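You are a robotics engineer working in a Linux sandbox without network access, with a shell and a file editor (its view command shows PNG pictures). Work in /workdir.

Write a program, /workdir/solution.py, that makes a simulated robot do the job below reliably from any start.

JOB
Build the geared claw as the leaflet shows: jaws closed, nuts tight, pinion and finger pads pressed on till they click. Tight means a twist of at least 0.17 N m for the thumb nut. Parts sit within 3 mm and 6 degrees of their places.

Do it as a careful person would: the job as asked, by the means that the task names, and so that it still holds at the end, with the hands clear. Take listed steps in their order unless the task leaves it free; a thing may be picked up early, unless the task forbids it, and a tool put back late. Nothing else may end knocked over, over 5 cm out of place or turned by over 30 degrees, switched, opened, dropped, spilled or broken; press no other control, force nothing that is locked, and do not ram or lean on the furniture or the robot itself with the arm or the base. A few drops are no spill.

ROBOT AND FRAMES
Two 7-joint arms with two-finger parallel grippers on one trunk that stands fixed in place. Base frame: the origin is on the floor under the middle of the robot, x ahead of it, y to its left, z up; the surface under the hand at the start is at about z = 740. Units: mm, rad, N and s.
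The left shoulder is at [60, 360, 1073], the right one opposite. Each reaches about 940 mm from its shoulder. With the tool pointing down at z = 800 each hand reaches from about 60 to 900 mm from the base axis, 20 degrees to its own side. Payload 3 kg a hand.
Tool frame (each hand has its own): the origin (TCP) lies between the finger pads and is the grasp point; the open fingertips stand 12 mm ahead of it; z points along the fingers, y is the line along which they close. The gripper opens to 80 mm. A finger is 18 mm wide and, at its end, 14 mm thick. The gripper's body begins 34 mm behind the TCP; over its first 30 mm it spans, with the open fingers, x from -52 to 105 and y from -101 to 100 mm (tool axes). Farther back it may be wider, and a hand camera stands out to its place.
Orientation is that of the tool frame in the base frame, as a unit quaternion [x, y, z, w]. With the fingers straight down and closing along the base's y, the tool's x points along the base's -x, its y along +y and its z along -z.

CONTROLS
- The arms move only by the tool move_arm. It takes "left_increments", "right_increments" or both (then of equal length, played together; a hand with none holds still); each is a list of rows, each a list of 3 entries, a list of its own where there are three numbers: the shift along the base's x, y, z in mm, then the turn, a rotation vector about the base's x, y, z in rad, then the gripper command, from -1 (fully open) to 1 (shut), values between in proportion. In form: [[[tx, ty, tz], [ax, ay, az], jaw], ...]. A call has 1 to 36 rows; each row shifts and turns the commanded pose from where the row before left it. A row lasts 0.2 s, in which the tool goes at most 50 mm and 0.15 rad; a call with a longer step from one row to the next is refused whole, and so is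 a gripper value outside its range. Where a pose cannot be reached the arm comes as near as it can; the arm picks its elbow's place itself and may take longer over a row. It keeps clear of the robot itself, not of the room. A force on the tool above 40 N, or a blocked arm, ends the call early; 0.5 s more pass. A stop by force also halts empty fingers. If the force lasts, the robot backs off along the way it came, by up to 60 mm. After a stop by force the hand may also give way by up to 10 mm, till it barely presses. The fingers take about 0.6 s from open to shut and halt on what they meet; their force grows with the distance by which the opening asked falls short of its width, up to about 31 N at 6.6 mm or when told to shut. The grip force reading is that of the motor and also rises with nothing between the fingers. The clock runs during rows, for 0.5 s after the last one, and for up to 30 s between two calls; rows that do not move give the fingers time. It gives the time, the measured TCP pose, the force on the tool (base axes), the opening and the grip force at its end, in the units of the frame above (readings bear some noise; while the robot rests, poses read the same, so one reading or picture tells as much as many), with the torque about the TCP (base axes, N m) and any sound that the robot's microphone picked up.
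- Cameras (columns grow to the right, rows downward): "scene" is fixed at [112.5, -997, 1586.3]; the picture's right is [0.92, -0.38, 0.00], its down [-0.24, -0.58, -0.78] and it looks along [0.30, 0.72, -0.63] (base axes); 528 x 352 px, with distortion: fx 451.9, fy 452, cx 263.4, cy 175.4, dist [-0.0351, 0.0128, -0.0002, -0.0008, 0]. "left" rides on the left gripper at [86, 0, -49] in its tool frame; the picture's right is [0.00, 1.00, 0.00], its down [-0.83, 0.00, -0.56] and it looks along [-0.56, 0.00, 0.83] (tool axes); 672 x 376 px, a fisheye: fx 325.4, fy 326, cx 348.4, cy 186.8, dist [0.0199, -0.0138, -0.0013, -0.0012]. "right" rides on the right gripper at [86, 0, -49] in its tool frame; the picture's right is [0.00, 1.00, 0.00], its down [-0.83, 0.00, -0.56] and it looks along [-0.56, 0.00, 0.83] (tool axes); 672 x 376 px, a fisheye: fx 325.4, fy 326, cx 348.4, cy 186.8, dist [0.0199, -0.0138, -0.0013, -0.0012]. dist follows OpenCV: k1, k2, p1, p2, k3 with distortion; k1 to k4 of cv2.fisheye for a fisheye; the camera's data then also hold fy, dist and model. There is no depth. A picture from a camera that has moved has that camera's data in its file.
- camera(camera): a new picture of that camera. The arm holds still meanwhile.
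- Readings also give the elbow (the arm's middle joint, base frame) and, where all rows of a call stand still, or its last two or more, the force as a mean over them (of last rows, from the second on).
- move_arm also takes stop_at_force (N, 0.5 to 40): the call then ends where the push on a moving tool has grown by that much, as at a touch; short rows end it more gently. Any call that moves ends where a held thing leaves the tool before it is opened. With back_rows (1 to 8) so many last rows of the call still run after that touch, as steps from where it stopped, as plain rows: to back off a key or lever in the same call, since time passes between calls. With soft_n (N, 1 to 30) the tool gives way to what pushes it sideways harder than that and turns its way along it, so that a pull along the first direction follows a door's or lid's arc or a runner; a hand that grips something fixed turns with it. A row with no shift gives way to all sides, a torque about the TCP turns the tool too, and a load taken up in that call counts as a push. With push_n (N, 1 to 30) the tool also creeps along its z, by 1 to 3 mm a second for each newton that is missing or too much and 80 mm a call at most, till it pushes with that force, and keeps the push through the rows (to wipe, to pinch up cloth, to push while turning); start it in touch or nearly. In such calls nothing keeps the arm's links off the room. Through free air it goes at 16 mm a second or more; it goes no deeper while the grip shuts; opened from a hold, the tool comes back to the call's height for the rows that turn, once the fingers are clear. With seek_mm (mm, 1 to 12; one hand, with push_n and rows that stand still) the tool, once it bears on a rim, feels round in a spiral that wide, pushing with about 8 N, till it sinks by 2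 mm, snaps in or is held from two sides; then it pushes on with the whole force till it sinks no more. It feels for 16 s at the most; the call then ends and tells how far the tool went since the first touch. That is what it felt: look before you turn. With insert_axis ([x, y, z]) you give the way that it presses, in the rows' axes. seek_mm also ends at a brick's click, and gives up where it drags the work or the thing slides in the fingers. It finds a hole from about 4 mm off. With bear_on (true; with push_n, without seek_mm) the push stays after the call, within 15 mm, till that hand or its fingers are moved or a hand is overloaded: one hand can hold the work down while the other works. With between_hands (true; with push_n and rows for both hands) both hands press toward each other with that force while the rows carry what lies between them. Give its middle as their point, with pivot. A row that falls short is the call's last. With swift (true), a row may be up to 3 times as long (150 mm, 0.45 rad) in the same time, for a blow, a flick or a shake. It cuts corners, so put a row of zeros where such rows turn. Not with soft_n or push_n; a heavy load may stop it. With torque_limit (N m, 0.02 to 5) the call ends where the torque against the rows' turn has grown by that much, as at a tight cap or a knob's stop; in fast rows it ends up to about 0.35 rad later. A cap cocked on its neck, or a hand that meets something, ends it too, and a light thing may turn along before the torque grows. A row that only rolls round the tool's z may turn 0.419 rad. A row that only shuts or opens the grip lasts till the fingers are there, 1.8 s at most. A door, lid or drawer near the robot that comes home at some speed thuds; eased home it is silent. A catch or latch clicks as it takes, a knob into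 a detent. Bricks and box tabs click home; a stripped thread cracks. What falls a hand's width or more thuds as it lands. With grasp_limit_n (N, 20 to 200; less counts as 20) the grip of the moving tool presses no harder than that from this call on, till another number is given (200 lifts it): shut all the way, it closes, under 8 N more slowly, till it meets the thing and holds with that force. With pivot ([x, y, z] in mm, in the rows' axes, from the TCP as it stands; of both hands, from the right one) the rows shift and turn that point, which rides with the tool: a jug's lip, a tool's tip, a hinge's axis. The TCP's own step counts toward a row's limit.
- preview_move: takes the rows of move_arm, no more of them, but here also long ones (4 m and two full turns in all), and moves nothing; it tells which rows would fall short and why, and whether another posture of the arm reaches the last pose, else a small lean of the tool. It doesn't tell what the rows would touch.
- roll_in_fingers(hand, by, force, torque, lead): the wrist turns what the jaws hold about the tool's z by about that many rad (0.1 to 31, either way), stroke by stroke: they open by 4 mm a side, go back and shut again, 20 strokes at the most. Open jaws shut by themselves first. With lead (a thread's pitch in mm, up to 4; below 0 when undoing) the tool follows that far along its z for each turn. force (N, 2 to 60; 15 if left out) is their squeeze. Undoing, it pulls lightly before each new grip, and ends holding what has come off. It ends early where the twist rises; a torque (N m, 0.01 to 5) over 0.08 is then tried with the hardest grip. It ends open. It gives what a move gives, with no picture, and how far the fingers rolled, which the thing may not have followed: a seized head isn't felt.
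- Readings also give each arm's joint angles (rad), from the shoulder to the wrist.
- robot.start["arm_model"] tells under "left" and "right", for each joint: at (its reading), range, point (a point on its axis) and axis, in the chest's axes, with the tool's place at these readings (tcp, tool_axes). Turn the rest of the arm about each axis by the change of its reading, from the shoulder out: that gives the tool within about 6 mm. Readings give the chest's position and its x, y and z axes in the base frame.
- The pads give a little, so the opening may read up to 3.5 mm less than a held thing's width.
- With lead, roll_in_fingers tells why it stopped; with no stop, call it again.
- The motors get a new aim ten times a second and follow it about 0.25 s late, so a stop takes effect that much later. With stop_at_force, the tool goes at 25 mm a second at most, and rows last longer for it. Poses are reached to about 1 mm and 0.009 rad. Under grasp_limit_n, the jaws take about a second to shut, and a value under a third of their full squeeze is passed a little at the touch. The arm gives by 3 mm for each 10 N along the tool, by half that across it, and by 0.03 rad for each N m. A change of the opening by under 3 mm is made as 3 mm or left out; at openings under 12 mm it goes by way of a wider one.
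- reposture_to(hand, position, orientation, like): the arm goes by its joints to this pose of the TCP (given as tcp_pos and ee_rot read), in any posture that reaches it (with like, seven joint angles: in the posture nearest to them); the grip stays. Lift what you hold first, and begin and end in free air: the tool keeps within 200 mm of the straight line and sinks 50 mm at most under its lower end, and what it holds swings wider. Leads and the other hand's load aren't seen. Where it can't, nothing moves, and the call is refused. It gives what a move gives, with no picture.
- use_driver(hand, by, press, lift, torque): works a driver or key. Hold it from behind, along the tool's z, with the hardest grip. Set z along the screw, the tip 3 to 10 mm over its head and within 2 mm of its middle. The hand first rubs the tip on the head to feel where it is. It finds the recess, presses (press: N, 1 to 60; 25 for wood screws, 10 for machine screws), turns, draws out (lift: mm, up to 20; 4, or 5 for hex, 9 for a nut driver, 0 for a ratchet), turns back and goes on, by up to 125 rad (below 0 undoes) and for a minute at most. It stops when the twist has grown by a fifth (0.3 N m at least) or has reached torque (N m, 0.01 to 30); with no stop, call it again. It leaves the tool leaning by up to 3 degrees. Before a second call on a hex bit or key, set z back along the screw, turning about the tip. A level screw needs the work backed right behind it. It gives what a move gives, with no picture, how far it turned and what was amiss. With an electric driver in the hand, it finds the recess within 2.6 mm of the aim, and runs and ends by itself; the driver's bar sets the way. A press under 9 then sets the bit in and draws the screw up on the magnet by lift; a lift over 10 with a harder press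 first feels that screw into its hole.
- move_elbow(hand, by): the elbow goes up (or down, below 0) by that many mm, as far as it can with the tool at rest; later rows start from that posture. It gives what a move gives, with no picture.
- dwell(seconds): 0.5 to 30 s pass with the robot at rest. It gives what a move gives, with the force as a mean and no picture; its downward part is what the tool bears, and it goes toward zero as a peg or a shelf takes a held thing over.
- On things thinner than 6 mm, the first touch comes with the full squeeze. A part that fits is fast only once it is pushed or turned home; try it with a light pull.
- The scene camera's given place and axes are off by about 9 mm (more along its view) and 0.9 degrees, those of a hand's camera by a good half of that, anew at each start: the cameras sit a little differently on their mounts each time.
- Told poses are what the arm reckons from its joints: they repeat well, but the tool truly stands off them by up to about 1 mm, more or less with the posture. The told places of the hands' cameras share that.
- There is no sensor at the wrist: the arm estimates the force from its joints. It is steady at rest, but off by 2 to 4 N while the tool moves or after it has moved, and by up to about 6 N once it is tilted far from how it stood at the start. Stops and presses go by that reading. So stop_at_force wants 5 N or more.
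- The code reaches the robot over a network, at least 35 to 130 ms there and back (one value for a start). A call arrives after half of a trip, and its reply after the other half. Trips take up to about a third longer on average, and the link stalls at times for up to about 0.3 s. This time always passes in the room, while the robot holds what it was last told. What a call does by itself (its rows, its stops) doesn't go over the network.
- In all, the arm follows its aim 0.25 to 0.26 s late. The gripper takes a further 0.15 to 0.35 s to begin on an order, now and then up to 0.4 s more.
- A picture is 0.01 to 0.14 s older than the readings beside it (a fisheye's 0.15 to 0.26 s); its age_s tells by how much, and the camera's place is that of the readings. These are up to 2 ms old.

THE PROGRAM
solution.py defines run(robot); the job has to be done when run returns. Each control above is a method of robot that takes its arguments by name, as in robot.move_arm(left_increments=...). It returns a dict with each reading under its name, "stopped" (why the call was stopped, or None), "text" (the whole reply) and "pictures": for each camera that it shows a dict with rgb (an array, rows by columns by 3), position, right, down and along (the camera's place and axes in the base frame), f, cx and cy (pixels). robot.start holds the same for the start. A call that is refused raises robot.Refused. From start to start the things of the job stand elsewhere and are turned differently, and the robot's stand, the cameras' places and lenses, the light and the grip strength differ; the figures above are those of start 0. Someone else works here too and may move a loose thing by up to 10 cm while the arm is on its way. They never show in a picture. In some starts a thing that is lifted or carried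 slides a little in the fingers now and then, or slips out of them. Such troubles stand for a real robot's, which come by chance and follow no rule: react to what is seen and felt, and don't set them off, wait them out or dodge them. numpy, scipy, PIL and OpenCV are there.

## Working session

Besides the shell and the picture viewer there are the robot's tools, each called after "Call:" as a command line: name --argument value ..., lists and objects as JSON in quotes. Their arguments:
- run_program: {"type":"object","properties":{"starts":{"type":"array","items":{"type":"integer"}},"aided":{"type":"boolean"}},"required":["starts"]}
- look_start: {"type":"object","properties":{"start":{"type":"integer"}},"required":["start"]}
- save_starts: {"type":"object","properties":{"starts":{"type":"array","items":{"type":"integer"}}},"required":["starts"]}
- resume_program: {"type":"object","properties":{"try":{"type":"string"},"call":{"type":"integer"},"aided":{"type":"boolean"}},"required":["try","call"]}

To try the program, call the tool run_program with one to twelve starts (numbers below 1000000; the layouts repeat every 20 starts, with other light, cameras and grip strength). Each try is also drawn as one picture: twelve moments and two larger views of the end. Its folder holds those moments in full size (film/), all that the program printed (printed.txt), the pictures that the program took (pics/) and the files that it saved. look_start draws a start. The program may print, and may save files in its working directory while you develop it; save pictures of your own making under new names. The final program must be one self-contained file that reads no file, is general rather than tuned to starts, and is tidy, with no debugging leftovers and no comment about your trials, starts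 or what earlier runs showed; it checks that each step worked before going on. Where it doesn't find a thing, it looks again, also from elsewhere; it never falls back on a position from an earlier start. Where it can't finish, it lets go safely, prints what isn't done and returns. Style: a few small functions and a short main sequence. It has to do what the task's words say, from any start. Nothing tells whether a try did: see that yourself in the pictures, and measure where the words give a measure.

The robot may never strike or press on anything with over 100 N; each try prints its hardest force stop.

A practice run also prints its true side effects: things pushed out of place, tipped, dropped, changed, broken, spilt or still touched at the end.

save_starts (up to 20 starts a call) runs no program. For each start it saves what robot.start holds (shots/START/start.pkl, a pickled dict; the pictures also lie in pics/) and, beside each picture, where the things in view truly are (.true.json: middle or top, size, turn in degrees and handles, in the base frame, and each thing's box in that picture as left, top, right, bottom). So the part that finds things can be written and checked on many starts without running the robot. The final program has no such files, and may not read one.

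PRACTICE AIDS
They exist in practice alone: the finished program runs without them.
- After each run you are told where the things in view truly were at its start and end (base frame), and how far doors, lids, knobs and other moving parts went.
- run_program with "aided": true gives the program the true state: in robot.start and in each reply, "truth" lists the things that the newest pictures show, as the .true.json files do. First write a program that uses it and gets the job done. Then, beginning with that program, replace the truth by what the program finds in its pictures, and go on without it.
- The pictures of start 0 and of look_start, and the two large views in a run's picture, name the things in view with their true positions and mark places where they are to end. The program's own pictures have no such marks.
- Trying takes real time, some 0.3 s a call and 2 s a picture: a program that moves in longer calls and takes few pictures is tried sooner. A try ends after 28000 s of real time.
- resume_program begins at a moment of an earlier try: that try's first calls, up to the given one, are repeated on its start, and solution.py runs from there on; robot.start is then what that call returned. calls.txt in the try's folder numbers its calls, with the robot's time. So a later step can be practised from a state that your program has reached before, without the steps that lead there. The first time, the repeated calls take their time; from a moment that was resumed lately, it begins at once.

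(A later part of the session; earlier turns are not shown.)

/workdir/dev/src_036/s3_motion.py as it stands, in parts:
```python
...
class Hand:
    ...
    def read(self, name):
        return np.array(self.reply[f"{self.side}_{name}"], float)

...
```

```bash
cd /workdir; cp solution.py dev/final_038.py; rm -rf dev/src_038; cp -r src dev/src_038; cmp solution.py runs/038_start218/solution.py && echo same
cat > /tmp/m2.py <<'EOF'
import numpy as np
R={218:"s585,47,778,-90 b542,28,801,-91 r509,52,798,-89 g508,4,798,-90 w585,52,798,-152 n542,52,811 p456,36,805 n542,4,811 p456,20,805",
219:"s533,-1,778,-90 b489,-20,801,-90 r456,4,798,-90 g456,-44,798,-91 w533,4,798,-121 n490,4,811 p404,-28,805 n490,-44,811 p404,-11,805",
220:"b488,-121,801,-90 r454,-97,798,-90 g454,-144,798,-91 w531,-97,798,-148 n489,-145,811 p402,-129,805 n489,-97,811 p402,-111,805",
221:"b589,30,801,-89 r555,53,798,-89 g556,6,798,-89 w632,54,798,119 n590,6,811 p504,20,805 n589,54,811 p503,38,805",
222:"s531,48,778,-90 b488,29,801,-90 r454,53,798,-90 g454,6,798,-91 w531,53,798,29 n488,53,811 p402,21,805 n488,5,811 p402,38,805",
223:"b690,-19,801,-90 r657,5,798,-90 g656,-43,798,-91 w733,5,798,-91 n690,5,811 p604,-10,805 n690,-43,811 p604,-27,805",
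224:"s532,-1,778,-90 b489,-21,801,-90 r456,3,798,-90 g456,-44,798,-91 w532,4,798,-180 n489,3,811 p404,-28,805 n489,-45,811 p404,-12,805",
225:"b689,-20,801,-90 r655,3,798,-89 g655,-44,798,-90 w731,4,798,-118 n689,3,811 p603,-29,805 n689,-45,811 p603,-13,805",
226:"s531,-101,778,-90 b489,-121,801,-90 r455,-96,798,-90 g455,-145,798,-89 w531,-96,798,-90 n489,-144,811 p403,-111,805 n489,-96,811 p403,-130,805",
227:"b490,-69,801,-90 r457,-45,798,-91 g456,-93,798,-91 w533,-45,798,-120 n490,-93,811 p405,-77,805 n490,-45,811 p404,-60,805"}
P=dict(s=[(42.4,19,778)],b=[(0,0,801)],r=[(-33.5,24,798)],g=[(-33.5,-24,798)],w=[(42.4,24.3,798)],n=[(0,24,811),(0,-24,811)],p=[(-85.5,9.2,805),(-85.5,-9.2,805)])
for s,t in R.items():
    T=[(k[0],np.array(k[1:].split(','),float)) for k in t.split()]
    mid=np.mean([v[:2] for k,v in T if k=='n'],0)
    e=[(min(np.linalg.norm(v[:3]-np.r_[mid,0]-q) for q in P[k]),k) for k,v in T]
    a=[(abs((v[3]+90+(15 if k=='w' else 180))%(30 if k=='w' else 360)-(15 if k=='w' else 180)),k) for k,v in T if len(v)>3]
    print(s,'worst mm %.1f %s'%max(e),'worst deg %.0f %s'%max(a))
EOF
python /tmp/m2.py
for s in 218 219 220 221 222 223 224 225 226 227; do echo -n "$s: roll $(grep -c roll_in runs/038_start$s/calls.txt) twist $(grep -c torque_limit runs/038_start$s/calls.txt)  "; ls runs/038_start$s/pics/*.png | tail -1; done; head -5 runs/038_start218/calls.txt | cut -c1-300
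python - <<'EOF'
import glob
from PIL import Image, ImageDraw
ims=[]
for s in range(218,228):
    f=sorted(glob.glob(f'/workdir/runs/038_start{s}/pics/*.png'))[-1]
    im=Image.open(f).convert('RGB').crop((86,0,586,376)); ImageDraw.Draw(im).text((5,5),str(s),fill=(255,0,0)); ims.append(im)
M=Image.new('RGB',(2000,1128))
for i,im in enumerate(ims): M.paste(im,((i%4)*500,(i//4)*376))
M.save('/workdir/v/end038.png')
EOF
```

```text
same
218 worst mm 1.3 p worst deg 2 w
219 worst mm 1.3 p worst deg 1 w
220 worst mm 1.9 p worst deg 2 w
221 worst mm 1.6 p worst deg 1 w
222 worst mm 1.3 p worst deg 1 w
223 worst mm 1.3 p worst deg 1 w
224 worst mm 2.3 p worst deg 1 g
225 worst mm 1.3 p worst deg 2 w
226 worst mm 1.1 g worst deg 1 g
227 worst mm 1.3 p worst deg 1 r
218: roll 6 twist 0  runs/038_start218/pics/486_left.png
219: roll 6 twist 0  runs/038_start219/pics/479_left.png
220: roll 6 twist 0  runs/038_start220/pics/418_left.png
221: roll 6 twist 0  runs/038_start221/pics/392_left.png
222: roll 6 twist 0  runs/038_start222/pics/476_left.png
223: roll 6 twist 0  runs/038_start223/pics/435_left.png
224: roll 6 twist 0  runs/038_start224/pics/476_left.png
225: roll 6 twist 0  runs/038_start225/pics/452_right.png
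226: roll 6 twist 0  runs/038_start226/pics/438_left.png
227: roll 6 twist 0  runs/038_start227/pics/434_right.png
1 2.2 s move_arm
2 3.8 s move_arm
3 6.5 s move_arm
4 6.6 s camera
5 13.0 s move_arm
```

View /workdir/v/end038.png

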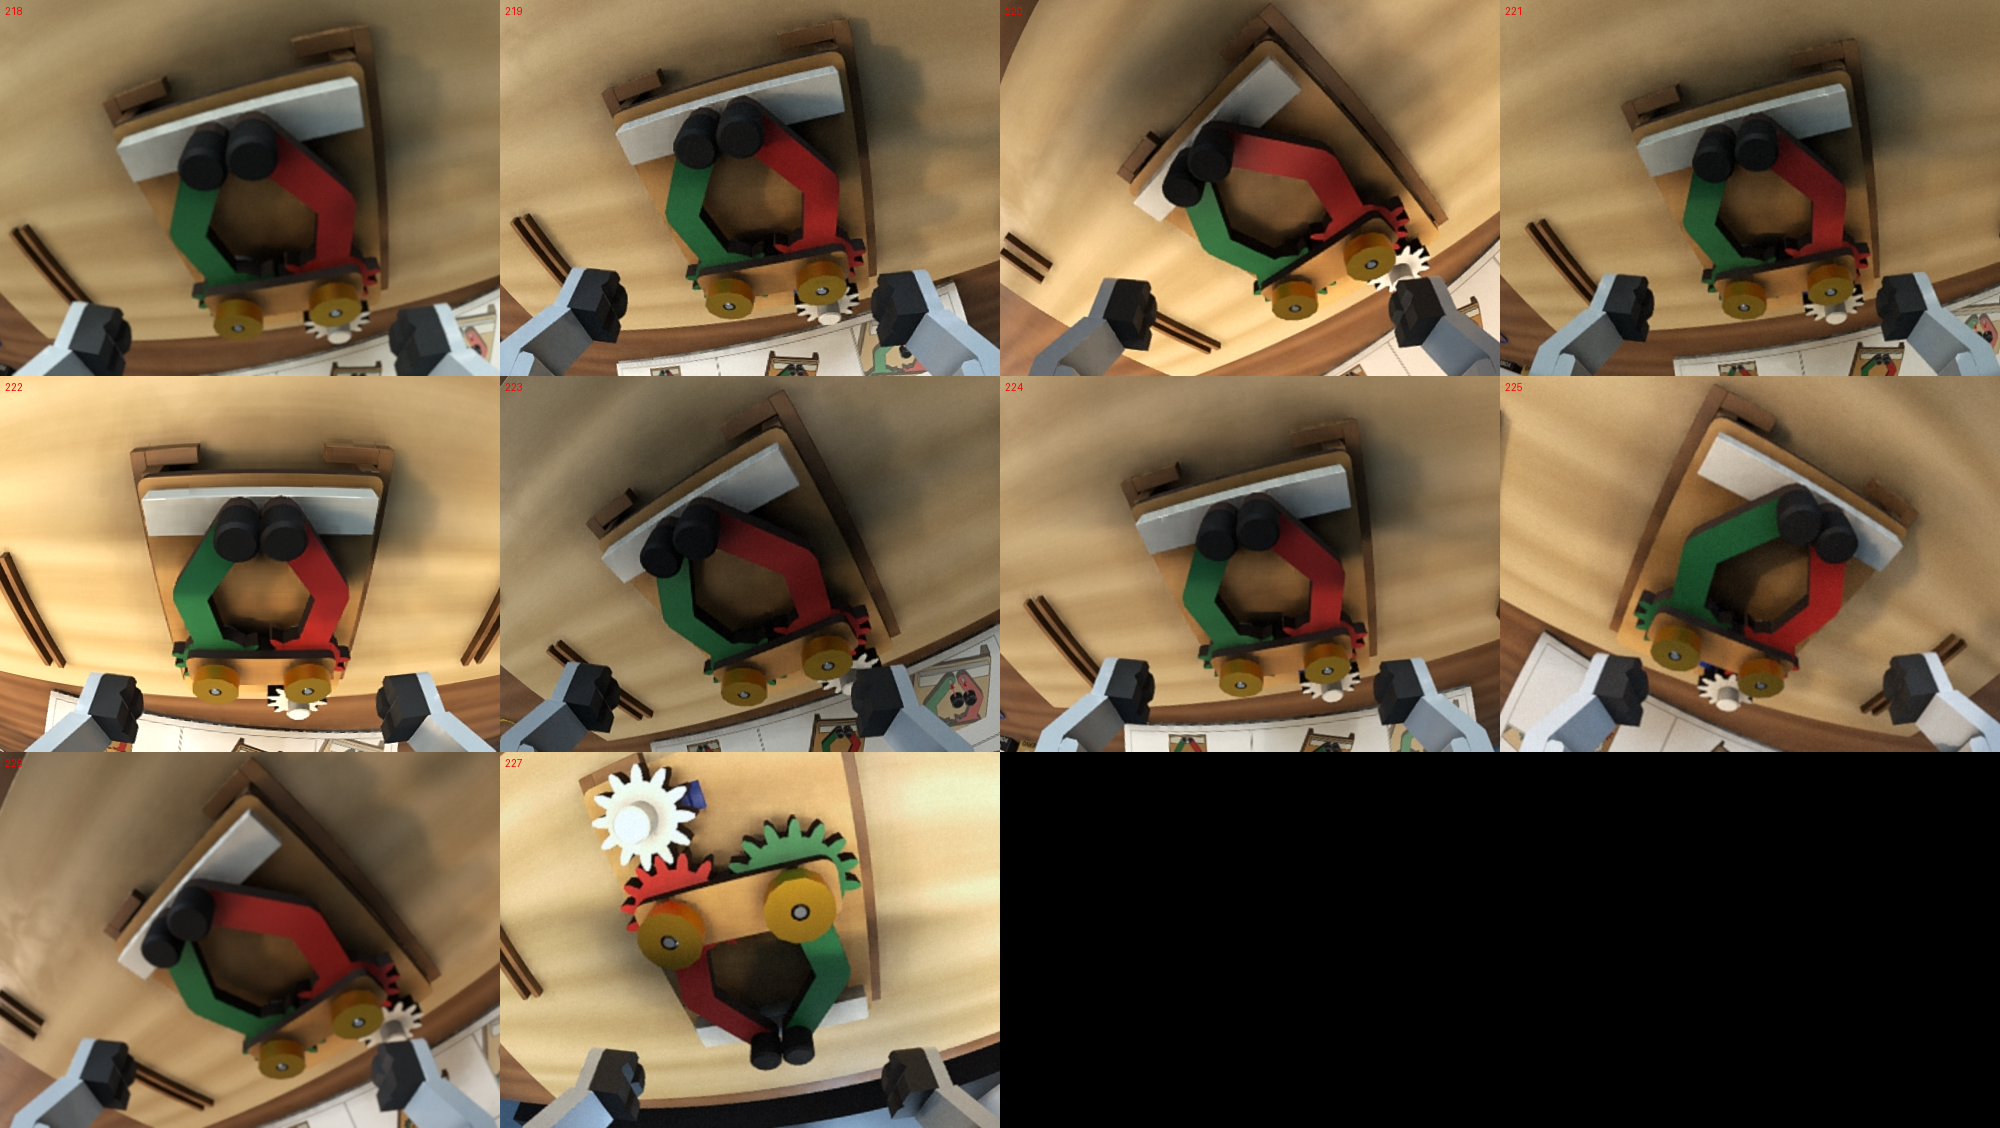

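Call:
run_program --starts '[228,229,230,231,232,233,234,235,236,237]'

```text
start 228: the program ran to its end; ended at 1421 s after 431 calls; force stops 1, the hardest at 51 N; side effects: none; picture: runs/039_start228/film.png
truly, at the start (base frame, mm): micro servo middle [479.0, 133.0, 770.0], turned -138.0 degrees; bridge plate middle [405.0, -190.0, 765.0], turned -90.0 degrees; red jaw middle [546.0, 220.0, 771.0], turned -90.0 degrees; nylon spacer middle [680.0, 168.0, 745.0], turned -163.0 degrees; green jaw middle [546.0, -160.0, 771.0], turned -90.0 degrees; nylon spacer middle [552.0, 288.0, 759.0], turned 176.0 degrees; white pinion middle [590.0, -80.0, 764.0], turned -90.0 degrees; thumb nut middle [644.0, 55.0, 760.0], turned 129.0 degrees; finger pad middle [625.0, -24.0, 761.0], turned -26.0 degrees; thumb nut middle [321.0, 2.0, 750.0], turned -67.0 degrees; finger pad middle [453.0, 179.0, 761.0], turned 96.0 degrees; geared claw leaflet middle [823.0, -22.0, 873.0], turned -100.0 degrees; claw base middle [520.0, 30.0, 786.0], turned -90.0 degrees; claw project board middle [490.0, 30.0, 751.0], turned -90.0 degrees
truly, at the end (base frame, mm): micro servo middle [581.0, 48.0, 778.0], turned -88.0 degrees; bridge plate middle [539.0, 30.0, 801.0], turned -90.0 degrees; red jaw middle [505.0, 53.0, 798.0], turned -89.0 degrees; green jaw middle [505.0, 5.0, 798.0], turned -90.0 degrees; white pinion middle [581.0, 53.0, 798.0], turned -151.0 degrees; thumb nut middle [539.0, 53.0, 811.0], turned 55.0 degrees; finger pad middle [453.0, 20.0, 805.0], turned -119.0 degrees; thumb nut middle [539.0, 5.0, 811.0], turned 88.0 degrees; finger pad middle [453.0, 37.0, 805.0], turned 138.0 degrees
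left thumb nut: it has slipped out of the fingers
The claw is built.

start 229: the program ran to its end; ended at 1251 s after 390 calls; force stops 0; side effects: none; picture: runs/039_start229/film.png
truly, at the start (base frame, mm): micro servo middle [551.0, 128.0, 770.0], turned 159.0 degrees; bridge plate middle [355.0, -190.0, 765.0], turned -90.0 degrees; red jaw middle [496.0, 220.0, 771.0], turned -90.0 degrees; nylon spacer middle [261.0, 138.0, 745.0], turned -46.0 degrees; green jaw middle [496.0, -160.0, 771.0], turned -90.0 degrees; nylon spacer middle [305.0, 105.0, 759.0], turned -86.0 degrees; white pinion middle [325.0, -6.0, 764.0], turned 158.0 degrees; thumb nut middle [345.0, -94.0, 760.0], turned 49.0 degrees; finger pad middle [408.0, 174.0, 761.0], turned -129.0 degrees; thumb nut middle [614.0, 132.0, 752.0], turned 86.0 degrees; finger pad middle [492.0, 129.0, 761.0], turned 59.0 degrees; geared claw leaflet middle [739.0, 30.0, 873.0], turned -90.0 degrees; purple t-shirt middle [918.0, -300.0, 1085.0], its own corners (two of the hem, then the upper outer ends) [[969.0, -311.0, 1052.0], [963.0, -274.0, 1051.0], [891.0, -241.0, 1051.0], [924.0, -412.0, 1057.0]], the middle of its top edge [869.0, -313.0, 1051.0], 17% lying open; claw base middle [470.0, 30.0, 786.0], turned -90.0 degrees; claw project board middle [440.0, 30.0, 751.0], turned -90.0 degrees
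truly, at the end (base frame, mm): micro servo middle [531.0, 48.0, 778.0], turned -91.0 degrees; bridge plate middle [489.0, 29.0, 801.0], turned -91.0 degrees; red jaw middle [456.0, 54.0, 798.0], turned -90.0 degrees; green jaw middle [456.0, 6.0, 798.0], turned -90.0 degrees; nylon spacer middle [490.0, 54.0, 783.0], turned -86.0 degrees; white pinion middle [532.0, 53.0, 798.0], turned -61.0 degrees; thumb nut middle [489.0, 6.0, 811.0], turned 25.0 degrees; finger pad middle [403.0, 21.0, 805.0], turned -100.0 degrees; thumb nut middle [490.0, 54.0, 811.0], turned 41.0 degrees; finger pad middle [404.0, 39.0, 805.0], turned 60.0 degrees
The claw is built.

start 230: the program ran to its end; ended at 1453 s after 459 calls; force stops 0; side effects: none; picture: runs/039_start230/film.png
truly, at the start (base frame, mm): micro servo middle [617.0, 65.0, 770.0], turned -143.0 degrees; bridge plate middle [405.0, -290.0, 765.0], turned -90.0 degrees; red jaw middle [546.0, 120.0, 771.0], turned -90.0 degrees; nylon spacer middle [343.0, 16.0, 759.0], turned 14.0 degrees; green jaw middle [546.0, -260.0, 771.0], turned -90.0 degrees; nylon spacer middle [346.0, 57.0, 759.0], turned 67.0 degrees; white pinion middle [376.0, -109.0, 764.0], turned 89.0 degrees; thumb nut middle [316.0, -334.0, 746.0], turned 44.0 degrees; finger pad middle [633.0, -103.0, 761.0], turned 77.0 degrees; thumb nut middle [678.0, -162.0, 746.0], turned -162.0 degrees; finger pad middle [440.0, 45.0, 761.0], turned 90.0 degrees; geared claw leaflet middle [789.0, -101.0, 873.0], turned -87.0 degrees; claw base middle [520.0, -70.0, 786.0], turned -90.0 degrees; claw project board middle [490.0, -70.0, 751.0], turned -90.0 degrees
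truly, at the end (base frame, mm): micro servo middle [581.0, -51.0, 778.0], turned -90.0 degrees; bridge plate middle [538.0, -70.0, 801.0], turned -90.0 degrees; red jaw middle [505.0, -47.0, 798.0], turned -89.0 degrees; green jaw middle [505.0, -95.0, 798.0], turned -90.0 degrees; nylon spacer middle [539.0, -94.0, 783.0], turned 68.0 degrees; white pinion middle [581.0, -46.0, 798.0], turned 178.0 degrees; thumb nut middle [538.0, -94.0, 811.0], turned -129.0 degrees; finger pad middle [453.0, -80.0, 805.0], turned 166.0 degrees; thumb nut middle [538.0, -46.0, 811.0], turned -171.0 degrees; finger pad middle [453.0, -63.0, 805.0], turned 129.0 degrees
red finger pad: it has slid too far in the fingers
The claw is built.

start 231: the program ran to its end; ended at 1407 s after 392 calls; force stops 0; side effects: none; picture: runs/039_start231/film.png
truly, at the start (base frame, mm): micro servo middle [670.0, 17.0, 770.0], turned 175.0 degrees; bridge plate middle [455.0, -290.0, 765.0], turned -90.0 degrees; red jaw middle [596.0, 120.0, 771.0], turned -90.0 degrees; nylon spacer middle [716.0, 147.0, 750.0], turned -85.0 degrees; green jaw middle [596.0, -260.0, 771.0], turned -90.0 degrees; nylon spacer middle [507.0, 214.0, 759.0], turned -145.0 degrees; white pinion middle [640.0, -180.0, 764.0], turned -90.0 degrees; thumb nut middle [498.0, -249.0, 760.0], turned 46.0 degrees; finger pad middle [681.0, -104.0, 761.0], turned 139.0 degrees; thumb nut middle [417.0, -88.0, 760.0], turned -152.0 degrees; finger pad middle [520.0, 49.0, 761.0], turned -156.0 degrees; claw base middle [570.0, -70.0, 786.0], turned -90.0 degrees; orange t-shirt middle [1012.0, 352.0, 1085.0], its own corners (two of the hem, then the upper outer ends) [[985.0, 393.0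, 1051.0], [1022.0, 354.0, 1051.0], [988.0, 242.0, 1051.0], [978.0, 320.0, 1051.0]], the middle of its top edge [997.0, 329.0, 1120.0], 16% lying open; geared claw leaflet middle [864.0, -89.0, 873.0], turned -85.0 degrees; claw project board middle [540.0, -70.0, 751.0], turned -90.0 degrees
truly, at the end (base frame, mm): bridge plate middle [590.0, -70.0, 801.0], turned -91.0 degrees; red jaw middle [556.0, -46.0, 798.0], turned -90.0 degrees; green jaw middle [555.0, -93.0, 798.0], turned -91.0 degrees; white pinion middle [632.0, -46.0, 798.0], turned -152.0 degrees; thumb nut middle [590.0, -94.0, 811.0], turned 88.0 degrees; finger pad middle [504.0, -77.0, 805.0], turned 59.0 degrees; thumb nut middle [590.0, -46.0, 811.0], turned -144.0 degrees; finger pad middle [504.0, -60.0, 805.0], turned -156.0 degrees
The claw is built.

start 232: the program ran to its end; ended at 1388 s after 445 calls; force stops 0; side effects: none; picture: runs/039_start232/film.png
truly, at the start (base frame, mm): micro servo middle [562.0, 46.0, 770.0], turned 58.0 degrees; bridge plate middle [405.0, -290.0, 765.0], turned -90.0 degrees; red jaw middle [546.0, 120.0, 771.0], turned -90.0 degrees; nylon spacer middle [458.0, 168.0, 759.0], turned 65.0 degrees; green jaw middle [546.0, -260.0, 771.0], turned -90.0 degrees; nylon spacer middle [538.0, 231.0, 759.0], turned 171.0 degrees; white pinion middle [378.0, -94.0, 764.0], turned 101.0 degrees; thumb nut middle [317.0, -292.0, 752.0], turned -89.0 degrees; finger pad middle [510.0, 45.0, 761.0], turned 90.0 degrees; thumb nut middle [594.0, -323.0, 760.0], turned -85.0 degrees; finger pad middle [619.0, 65.0, 761.0], turned -101.0 degrees; claw base middle [520.0, -70.0, 786.0], turned -90.0 degrees; claw project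 board middle [490.0, -70.0, 751.0], turned -90.0 degrees; geared claw leaflet middle [801.0, -124.0, 873.0], turned -96.0 degrees; purple t-shirt middle [968.0, -400.0, 1085.0], its own corners (two of the hem, then the upper outer ends) [[1019.0, -411.0, 1052.0], [1013.0, -374.0, 1051.0], [941.0, -341.0, 1051.0], [974.0, -512.0, 1057.0]], the middle of its top edge [919.0, -413.0, 1051.0], 17% lying open
truly, at the end (base frame, mm): bridge plate middle [540.0, -71.0, 801.0], turned -90.0 degrees; red jaw middle [507.0, -46.0, 798.0], turned -90.0 degrees; green jaw middle [506.0, -94.0, 798.0], turned -92.0 degrees; white pinion middle [583.0, -46.0, 798.0], turned 89.0 degrees; thumb nut middle [540.0, -95.0, 811.0], turned -18.0 degrees; finger pad middle [454.0, -61.0, 805.0], turned 91.0 degrees; thumb nut middle [540.0, -47.0, 811.0], turned -80.0 degrees; finger pad middle [454.0, -78.0, 805.0], turned -71.0 degrees
right thumb nut: it has slipped out of the fingers
The claw is built.

start 233: the program ran to its end; ended at 1314 s after 413 calls; force stops 0; side effects: none; picture: runs/039_start233/film.png
truly, at the start (base frame, mm): micro servo middle [583.0, -100.0, 770.0], turned 59.0 degrees; bridge plate middle [355.0, -290.0, 765.0], turned -90.0 degrees; red jaw middle [496.0, 120.0, 771.0], turned -90.0 degrees; nylon spacer middle [494.0, 175.0, 759.0], turned -10.0 degrees; green jaw middle [496.0, -260.0, 771.0], turned -90.0 degrees; nylon spacer middle [257.0, -178.0, 745.0], turned -178.0 degrees; white pinion middle [438.0, -162.0, 764.0], turned 174.0 degrees; thumb nut middle [314.0, -212.0, 760.0], turned -170.0 degrees; finger pad middle [474.0, 65.0, 761.0], turned -86.0 degrees; thumb nut middle [492.0, -180.0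, 760.0], turned -176.0 degrees; finger pad middle [579.0, -36.0, 761.0], turned -15.0 degrees; orange t-shirt middle [912.0, 351.0, 1085.0], its own corners (two of the hem, then the upper outer ends) [[885.0, 393.0, 1051.0], [922.0, 354.0, 1051.0], [888.0, 242.0, 1051.0], [878.0, 320.0, 1051.0]], the middle of its top edge [897.0, 329.0, 1120.0], 16% lying open; geared claw leaflet middle [774.0, -24.0, 873.0], turned -80.0 degrees; purple t-shirt middle [918.0, -400.0, 1085.0], its own corners (two of the hem, then the upper outer ends) [[969.0, -411.0, 1052.0], [963.0, -374.0, 1051.0], [891.0, -341.0, 1051.0], [924.0, -511.0, 1057.0]], the middle of its top edge [870.0, -413.0, 1051.0], 17% lying open; claw base middle [470.0, -70.0, 786.0], turned -90.0 degrees; claw project board middle [440.0, -70.0, 751.0], turned -90.0 degrees
truly, at the end (base frame, mm): micro servo middle [532.0, -51.0, 778.0], turned -90.0 degrees; bridge plate middle [490.0, -71.0, 801.0], turned -90.0 degrees; red jaw middle [457.0, -46.0, 798.0], turned -90.0 degrees; green jaw middle [456.0, -94.0, 798.0], turned -91.0 degrees; white pinion middle [532.0, -46.0, 798.0], turned 120.0 degrees; thumb nut middle [490.0, -94.0, 811.0], turned -155.0 degrees; finger pad middle [404.0, -61.0, 805.0], turned -85.0 degrees; thumb nut middle [490.0, -46.0, 811.0], turned -169.0 degrees; finger pad middle [405.0, -78.0, 805.0], turned -105.0 degrees
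right thumb nut: the thumb nut has moved
The claw is built.

start 234: the program ran to its end; ended at 1605 s after 475 calls; force stops 0; side effects: none; picture: runs/039_start234/film.png
truly, at the start (base frame, mm): micro servo middle [401.0, 125.0, 770.0], turned -170.0 degrees; bridge plate middle [355.0, -240.0, 765.0], turned -90.0 degrees; red jaw middle [496.0, 170.0, 771.0], turned -90.0 degrees; nylon spacer middle [405.0, 181.0, 759.0], turned -142.0 degrees; green jaw middle [496.0, -210.0, 771.0], turned -90.0 degrees; nylon spacer middle [292.0, 298.0, 752.0], turned 149.0 degrees; white pinion middle [511.0, -115.0, 764.0], turned -98.0 degrees; thumb nut middle [629.0, -170.0, 746.0], turned 112.0 degrees; finger pad middle [396.0, 92.0, 761.0], turned -134.0 degrees; thumb nut middle [313.0, -86.0, 760.0], turned -79.0 degrees; finger pad middle [504.0, 74.0, 761.0], turned 125.0 degrees; geared claw leaflet middle [765.0, -74.0, 873.0], turned -94.0 degrees; claw base middle [470.0, -20.0, 786.0], turned -90.0 degrees; purple t-shirt middle [918.0, -350.0, 1085.0], its own corners (two of the hem, then the upper outer ends) [[969.0, -361.0, 1052.0], [963.0, -324.0, 1051.0], [891.0, -291.0, 1051.0], [924.0, -461.0, 1057.0]], the middle of its top edge [870.0, -363.0, 1051.0], 17% lying open; claw project board middle [440.0, -20.0, 751.0], turned -90.0 degrees; orange t-shirt middle [912.0, 401.0, 1085.0], its own corners (two of the hem, then the upper outer ends) [[885.0, 443.0, 1051.0], [922.0, 404.0, 1051.0], [888.0, 292.0, 1051.0], [878.0, 370.0, 1051.0]], the middle of its top edge [897.0, 379.0, 1120.0], 16% lying open
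truly, at the end (base frame, mm): micro servo middle [532.0, 0.0, 778.0], turned -90.0 degrees; bridge plate middle [490.0, -20.0, 801.0], turned -90.0 degrees; red jaw middle [457.0, 4.0, 798.0], turned -89.0 degrees; green jaw middle [456.0, -44.0, 798.0], turned -90.0 degrees; white pinion middle [532.0, 5.0, 798.0], turned -122.0 degrees; thumb nut middle [490.0, -43.0, 811.0], turned 123.0 degrees; finger pad middle [404.0, -11.0, 805.0], turned -135.0 degrees; thumb nut middle [490.0, 5.0, 811.0], turned -74.0 degrees; finger pad middle [404.0, -29.0, 805.0], turned 98.0 degrees
left spacer: the spacer has moved
The claw is built.

start 235: the program ran to its end; ended at 1147 s after 357 calls; force stops 0; side effects: none; picture: runs/039_start235/film.png
truly, at the start (base frame, mm): micro servo middle [580.0, 9.0, 770.0], turned 131.0 degrees; bridge plate middle [355.0, -240.0, 765.0], turned -90.0 degrees; red jaw middle [496.0, 170.0, 771.0], turned -90.0 degrees; nylon spacer middle [318.0, 319.0, 745.0], turned 174.0 degrees; green jaw middle [496.0, -210.0, 771.0], turned -90.0 degrees; nylon spacer middle [295.0, -132.0, 759.0], turned 13.0 degrees; white pinion middle [540.0, -130.0, 764.0], turned -90.0 degrees; thumb nut middle [310.0, 51.0, 760.0], turned 35.0 degrees; finger pad middle [491.0, 76.0, 761.0], turned -79.0 degrees; thumb nut middle [300.0, -306.0, 760.0], turned -36.0 degrees; finger pad middle [390.0, 95.0, 761.0], turned 90.0 degrees; claw base middle [470.0, -20.0, 786.0], turned -90.0 degrees; claw project board middle [440.0, -20.0, 751.0], turned -90.0 degrees; geared claw leaflet middle [738.0, -34.0, 873.0], turned -96.0 degrees; purple t-shirt middle [918.0, -350.0, 1085.0], its own corners (two of the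 hem, then the upper outer ends) [[969.0, -361.0, 1052.0], [963.0, -324.0, 1051.0], [891.0, -291.0, 1051.0], [924.0, -461.0, 1057.0]], the middle of its top edge [870.0, -363.0, 1051.0], 17% lying open; orange t-shirt middle [912.0, 401.0, 1085.0], its own corners (two of the hem, then the upper outer ends) [[885.0, 443.0, 1051.0], [922.0, 404.0, 1051.0], [888.0, 292.0, 1051.0], [878.0, 370.0, 1051.0]], the middle of its top edge [897.0, 379.0, 1120.0], 16% lying open
truly, at the end (base frame, mm): micro servo middle [532.0, 0.0, 778.0], turned -89.0 degrees; bridge plate middle [489.0, -20.0, 801.0], turned -90.0 degrees; red jaw middle [456.0, 3.0, 798.0], turned -89.0 degrees; green jaw middle [456.0, -44.0, 798.0], turned -90.0 degrees; white pinion middle [532.0, 5.0, 798.0], turned -119.0 degrees; thumb nut middle [489.0, 4.0, 811.0], turned 48.0 degrees; finger pad middle [404.0, -29.0, 805.0], turned -77.0 degrees; thumb nut middle [490.0, -44.0, 811.0], turned -90.0 degrees; finger pad middle [404.0, -12.0, 805.0], turned 91.0 degrees
The claw is built.

start 236: the program ran to its end; ended at 1094 s after 346 calls; force stops 0; side effects: none; picture: runs/039_start236/film.png
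truly, at the start (base frame, mm): micro servo middle [640.0, 140.0, 770.0], turned -90.0 degrees; bridge plate middle [455.0, -190.0, 765.0], turned -90.0 degrees; red jaw middle [596.0, 220.0, 771.0], turned -90.0 degrees; nylon spacer middle [529.0, 300.0, 759.0], turned 53.0 degrees; green jaw middle [596.0, -160.0, 771.0], turned -90.0 degrees; nylon spacer middle [406.0, 321.0, 759.0], turned 118.0 degrees; white pinion middle [640.0, -80.0, 764.0], turned -90.0 degrees; thumb nut middle [390.0, -32.0, 760.0], turned -25.0 degrees; finger pad middle [588.0, 150.0, 761.0], turned -142.0 degrees; thumb nut middle [416.0, 88.0, 760.0], turned 74.0 degrees; finger pad middle [528.0, 158.0, 761.0], turned 6.0 degrees; claw base middle [570.0, 30.0, 786.0], turned -90.0 degrees; claw project board middle [540.0, 30.0, 751.0], turned -90.0 degrees; geared claw leaflet middle [861.0, 22.0, 873.0], turned -86.0 degrees
truly, at the end (base frame, mm): bridge plate middle [589.0, 29.0, 801.0], turned -90.0 degrees; red jaw middle [556.0, 54.0, 798.0], turned -90.0 degrees; green jaw middle [556.0, 6.0, 798.0], turned -91.0 degrees; nylon spacer middle [589.0, 5.0, 783.0], turned -62.0 degrees; white pinion middle [631.0, 53.0, 798.0], turned -149.0 degrees; thumb nut middle [590.0, 6.0, 811.0], turned -48.0 degrees; finger pad middle [504.0, 21.0, 805.0], turned -170.0 degrees; thumb nut middle [589.0, 54.0, 811.0], turned 46.0 degrees; finger pad middle [503.0, 39.0, 805.0], turned 7.0 degrees
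The claw is built.

start 237: the program ran to its end; ended at 1261 s after 365 calls; force stops 0; side effects: none; picture: runs/039_start237/film.png
truly, at the start (base frame, mm): micro servo middle [703.0, 119.0, 770.0], turned -13.0 degrees; bridge plate middle [555.0, -240.0, 765.0], turned -90.0 degrees; red jaw middle [696.0, 170.0, 771.0], turned -90.0 degrees; nylon spacer middle [612.0, 243.0, 759.0], turned 16.0 degrees; green jaw middle [696.0, -210.0, 771.0], turned -90.0 degrees; nylon spacer middle [482.0, 151.0, 759.0], turned -158.0 degrees; white pinion middle [740.0, -130.0, 764.0], turned -90.0 degrees; thumb nut middle [534.0, -148.0, 760.0], turned -25.0 degrees; finger pad middle [631.0, 114.0, 761.0], turned -85.0 degrees; thumb nut middle [457.0, -233.0, 746.0], turned 66.0 degrees; finger pad middle [778.0, 81.0, 761.0], turned 168.0 degrees; claw base middle [670.0, -20.0, 786.0], turned -90.0 degrees; claw project board middle [640.0, -20.0, 751.0], turned -90.0 degrees; geared claw leaflet middle [930.0, -65.0, 873.0], turned -88.0 degrees
truly, at the end (base frame, mm): bridge plate middle [689.0, -20.0, 801.0], turned -89.0 degrees; red jaw middle [655.0, 4.0, 798.0], turned -89.0 degrees; green jaw middle [656.0, -44.0, 798.0], turned -89.0 degrees; white pinion middle [732.0, 5.0, 798.0], turned -90.0 degrees; thumb nut middle [689.0, 4.0, 811.0], turned -46.0 degrees; finger pad middle [603.0, -12.0, 805.0], turned -84.0 degrees; thumb nut middle [689.0, -44.0, 811.0], turned 44.0 degrees; finger pad middle [603.0, -30.0, 805.0], turned 77.0 degrees
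left spacer: the spacer has moved
The claw is built.
```

```bash
cd /workdir; cat dev/raw.py | head -80; grep -n -i "force\|stop" runs/039_start228/calls.txt | head; ls runs/039_start228 runs/039_start228/film
python - <<'EOF'
import re
s=open('/tmp/m2.py').read()
R='''R={228:"s581,48,778,-88 b539,30,801,-90 r505,53,798,-89 g505,5,798,-90 w581,53,798,-151 n539,53,811 p453,20,805 n539,5,811 p453,37,805",
229:"s531,48,778,-91 b489,29,801,-91 r456,54,798,-90 g456,6,798,-90 w532,53,798,-61 n489,6,811 p403,21,805 n490,54,811 p404,39,805",
230:"s581,-51,778,-90 b538,-70,801,-90 r505,-47,798,-89 g505,-95,798,-90 w581,-46,798,178 n538,-94,811 p453,-80,805 n538,-46,811 p453,-63,805",
231:"b590,-70,801,-91 r556,-46,798,-90 g555,-93,798,-91 w632,-46,798,-152 n590,-94,811 p504,-77,805 n590,-46,811 p504,-60,805",
232:"b540,-71,801,-90 r507,-46,798,-90 g506,-94,798,-92 w583,-46,798,89 n540,-95,811 p454,-61,805 n540,-47,811 p454,-78,805",
233:"s532,-51,778,-90 b490,-71,801,-90 r457,-46,798,-90 g456,-94,798,-91 w532,-46,798,120 n490,-94,811 p404,-61,805 n490,-46,811 p405,-78,805",
234:"s532,0,778,-90 b490,-20,801,-90 r457,4,798,-89 g456,-44,798,-90 w532,5,798,-122 n490,-43,811 p404,-11,805 n490,5,811 p404,-29,805",
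235:"s532,0,778,-89 b489,-20,801,-90 r456,3,798,-89 g456,-44,798,-90 w532,5,798,-119 n489,4,811 p404,-29,805 n490,-44,811 p404,-12,805",
236:"b589,29,801,-90 r556,54,798,-90 g556,6,798,-91 w631,53,798,-149 n590,6,811 p504,21,805 n589,54,811 p503,39,805",
237:"b689,-20,801,-89 r655,4,798,-89 g656,-44,798,-89 w732,5,798,-90 n689,4,811 p603,-12,805 n689,-44,811 p603,-30,805"}
'''
exec("import numpy as np\n"+R+s[s.index('P=dict'):])
import glob
from PIL import Image, ImageDraw
ims=[]
for s in range(228,238):
    f=sorted(glob.glob(f'/workdir/runs/039_start{s}/pics/*.png'))[-1]
    im=Image.open(f).convert('RGB').crop((86,0,586,376)); ImageDraw.Draw(im).text((5,5),str(s),fill=(255,0,0)); ims.append(im)
M=Image.new('RGB',(2000,1128))
for i,im in enumerate(ims): M.paste(im,((i%4)*500,(i//4)*376))
M.save('/workdir/v/end039.png')
EOF
```

```text
exec(open('/workdir/dev/off.py').read())
import json
def raw(run):
    out={}
    for f in sorted(glob.glob(f'/workdir/runs/{run}/pics/*_[lr]*.json')):
        n,side=f.split('/')[-1][:-5].split('_'); j=json.load(open(f)); j['rgb']=cv2.imread(f[:-4]+'png')[...,::-1].copy(); j['side']=side
        if int(n): out[int(n)]=j
    return out
def rview(j,lens,opening=80):
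    ax=Rotation.from_matrix(np.array([j[w] for w in ('right','down','along')]).T).as_matrix()@MOUNT[:3,:3].T
    return View(j,np.array(j['position'])-ax@MOUNT[:3,3],opening,lens)
class R: start={}
def replay(run):
    P=raw(run); b=Bench(R); H={h.side:h for h in b.hands}; ns=sorted(P)
    it=iter(ns)
    class B: pass
    for h in b.hands: h.move=lambda *a,**k:None
    b.park=lambda h:None
    for h in b.hands: h.look=lambda h=h: rview(P[next(it)],h.lens)
    find_base(b); rest=list(it); groups=[]
    k=0
    while P[rest[k]]['side']=='right': k+=1
    globals()['look_from']=lambda bench,hand,stands:[rview(P[n],hand.lens) for n in (rest[:k] if hand.side=='right' else rest[k:k+9]) if P[n]['side']==hand.side]
    views=[v for h in b.hands for v in calibrate(b,h)]
    find_leaflet(b,views)
    return b,P,H,views
def fp(T): return f"({T[0,3]:.1f},{T[1,3]:.1f},{T[2,3]:.1f}|y{heading(T[:,0]):.1f},l{lean(T):.1f})"
runs/039_start228:
calls.txt
film
film.png
pics
printed.txt
solution.py

runs/039_start228/film:
00_0s.png
01_46s.png
02_72s.png
03_146s.png
04_217s.png
05_270s.png
06_373s.png
07_466s.png
08_764s.png
09_1095s.png
10_1222s.png
11_1421s.png
228 worst mm 1.3 p worst deg 2 s
229 worst mm 1.3 s worst deg 1 w
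230 worst mm 2.3 p worst deg 2 w
231 worst mm 2.3 p worst deg 2 w
232 worst mm 2.3 p worst deg 2 g
233 worst mm 1.3 p worst deg 1 g
234 worst mm 1.3 p worst deg 2 w
235 worst mm 1.2 p worst deg 1 w
236 worst mm 1.6 w worst deg 1 w
237 worst mm 1.3 p worst deg 1 r
```

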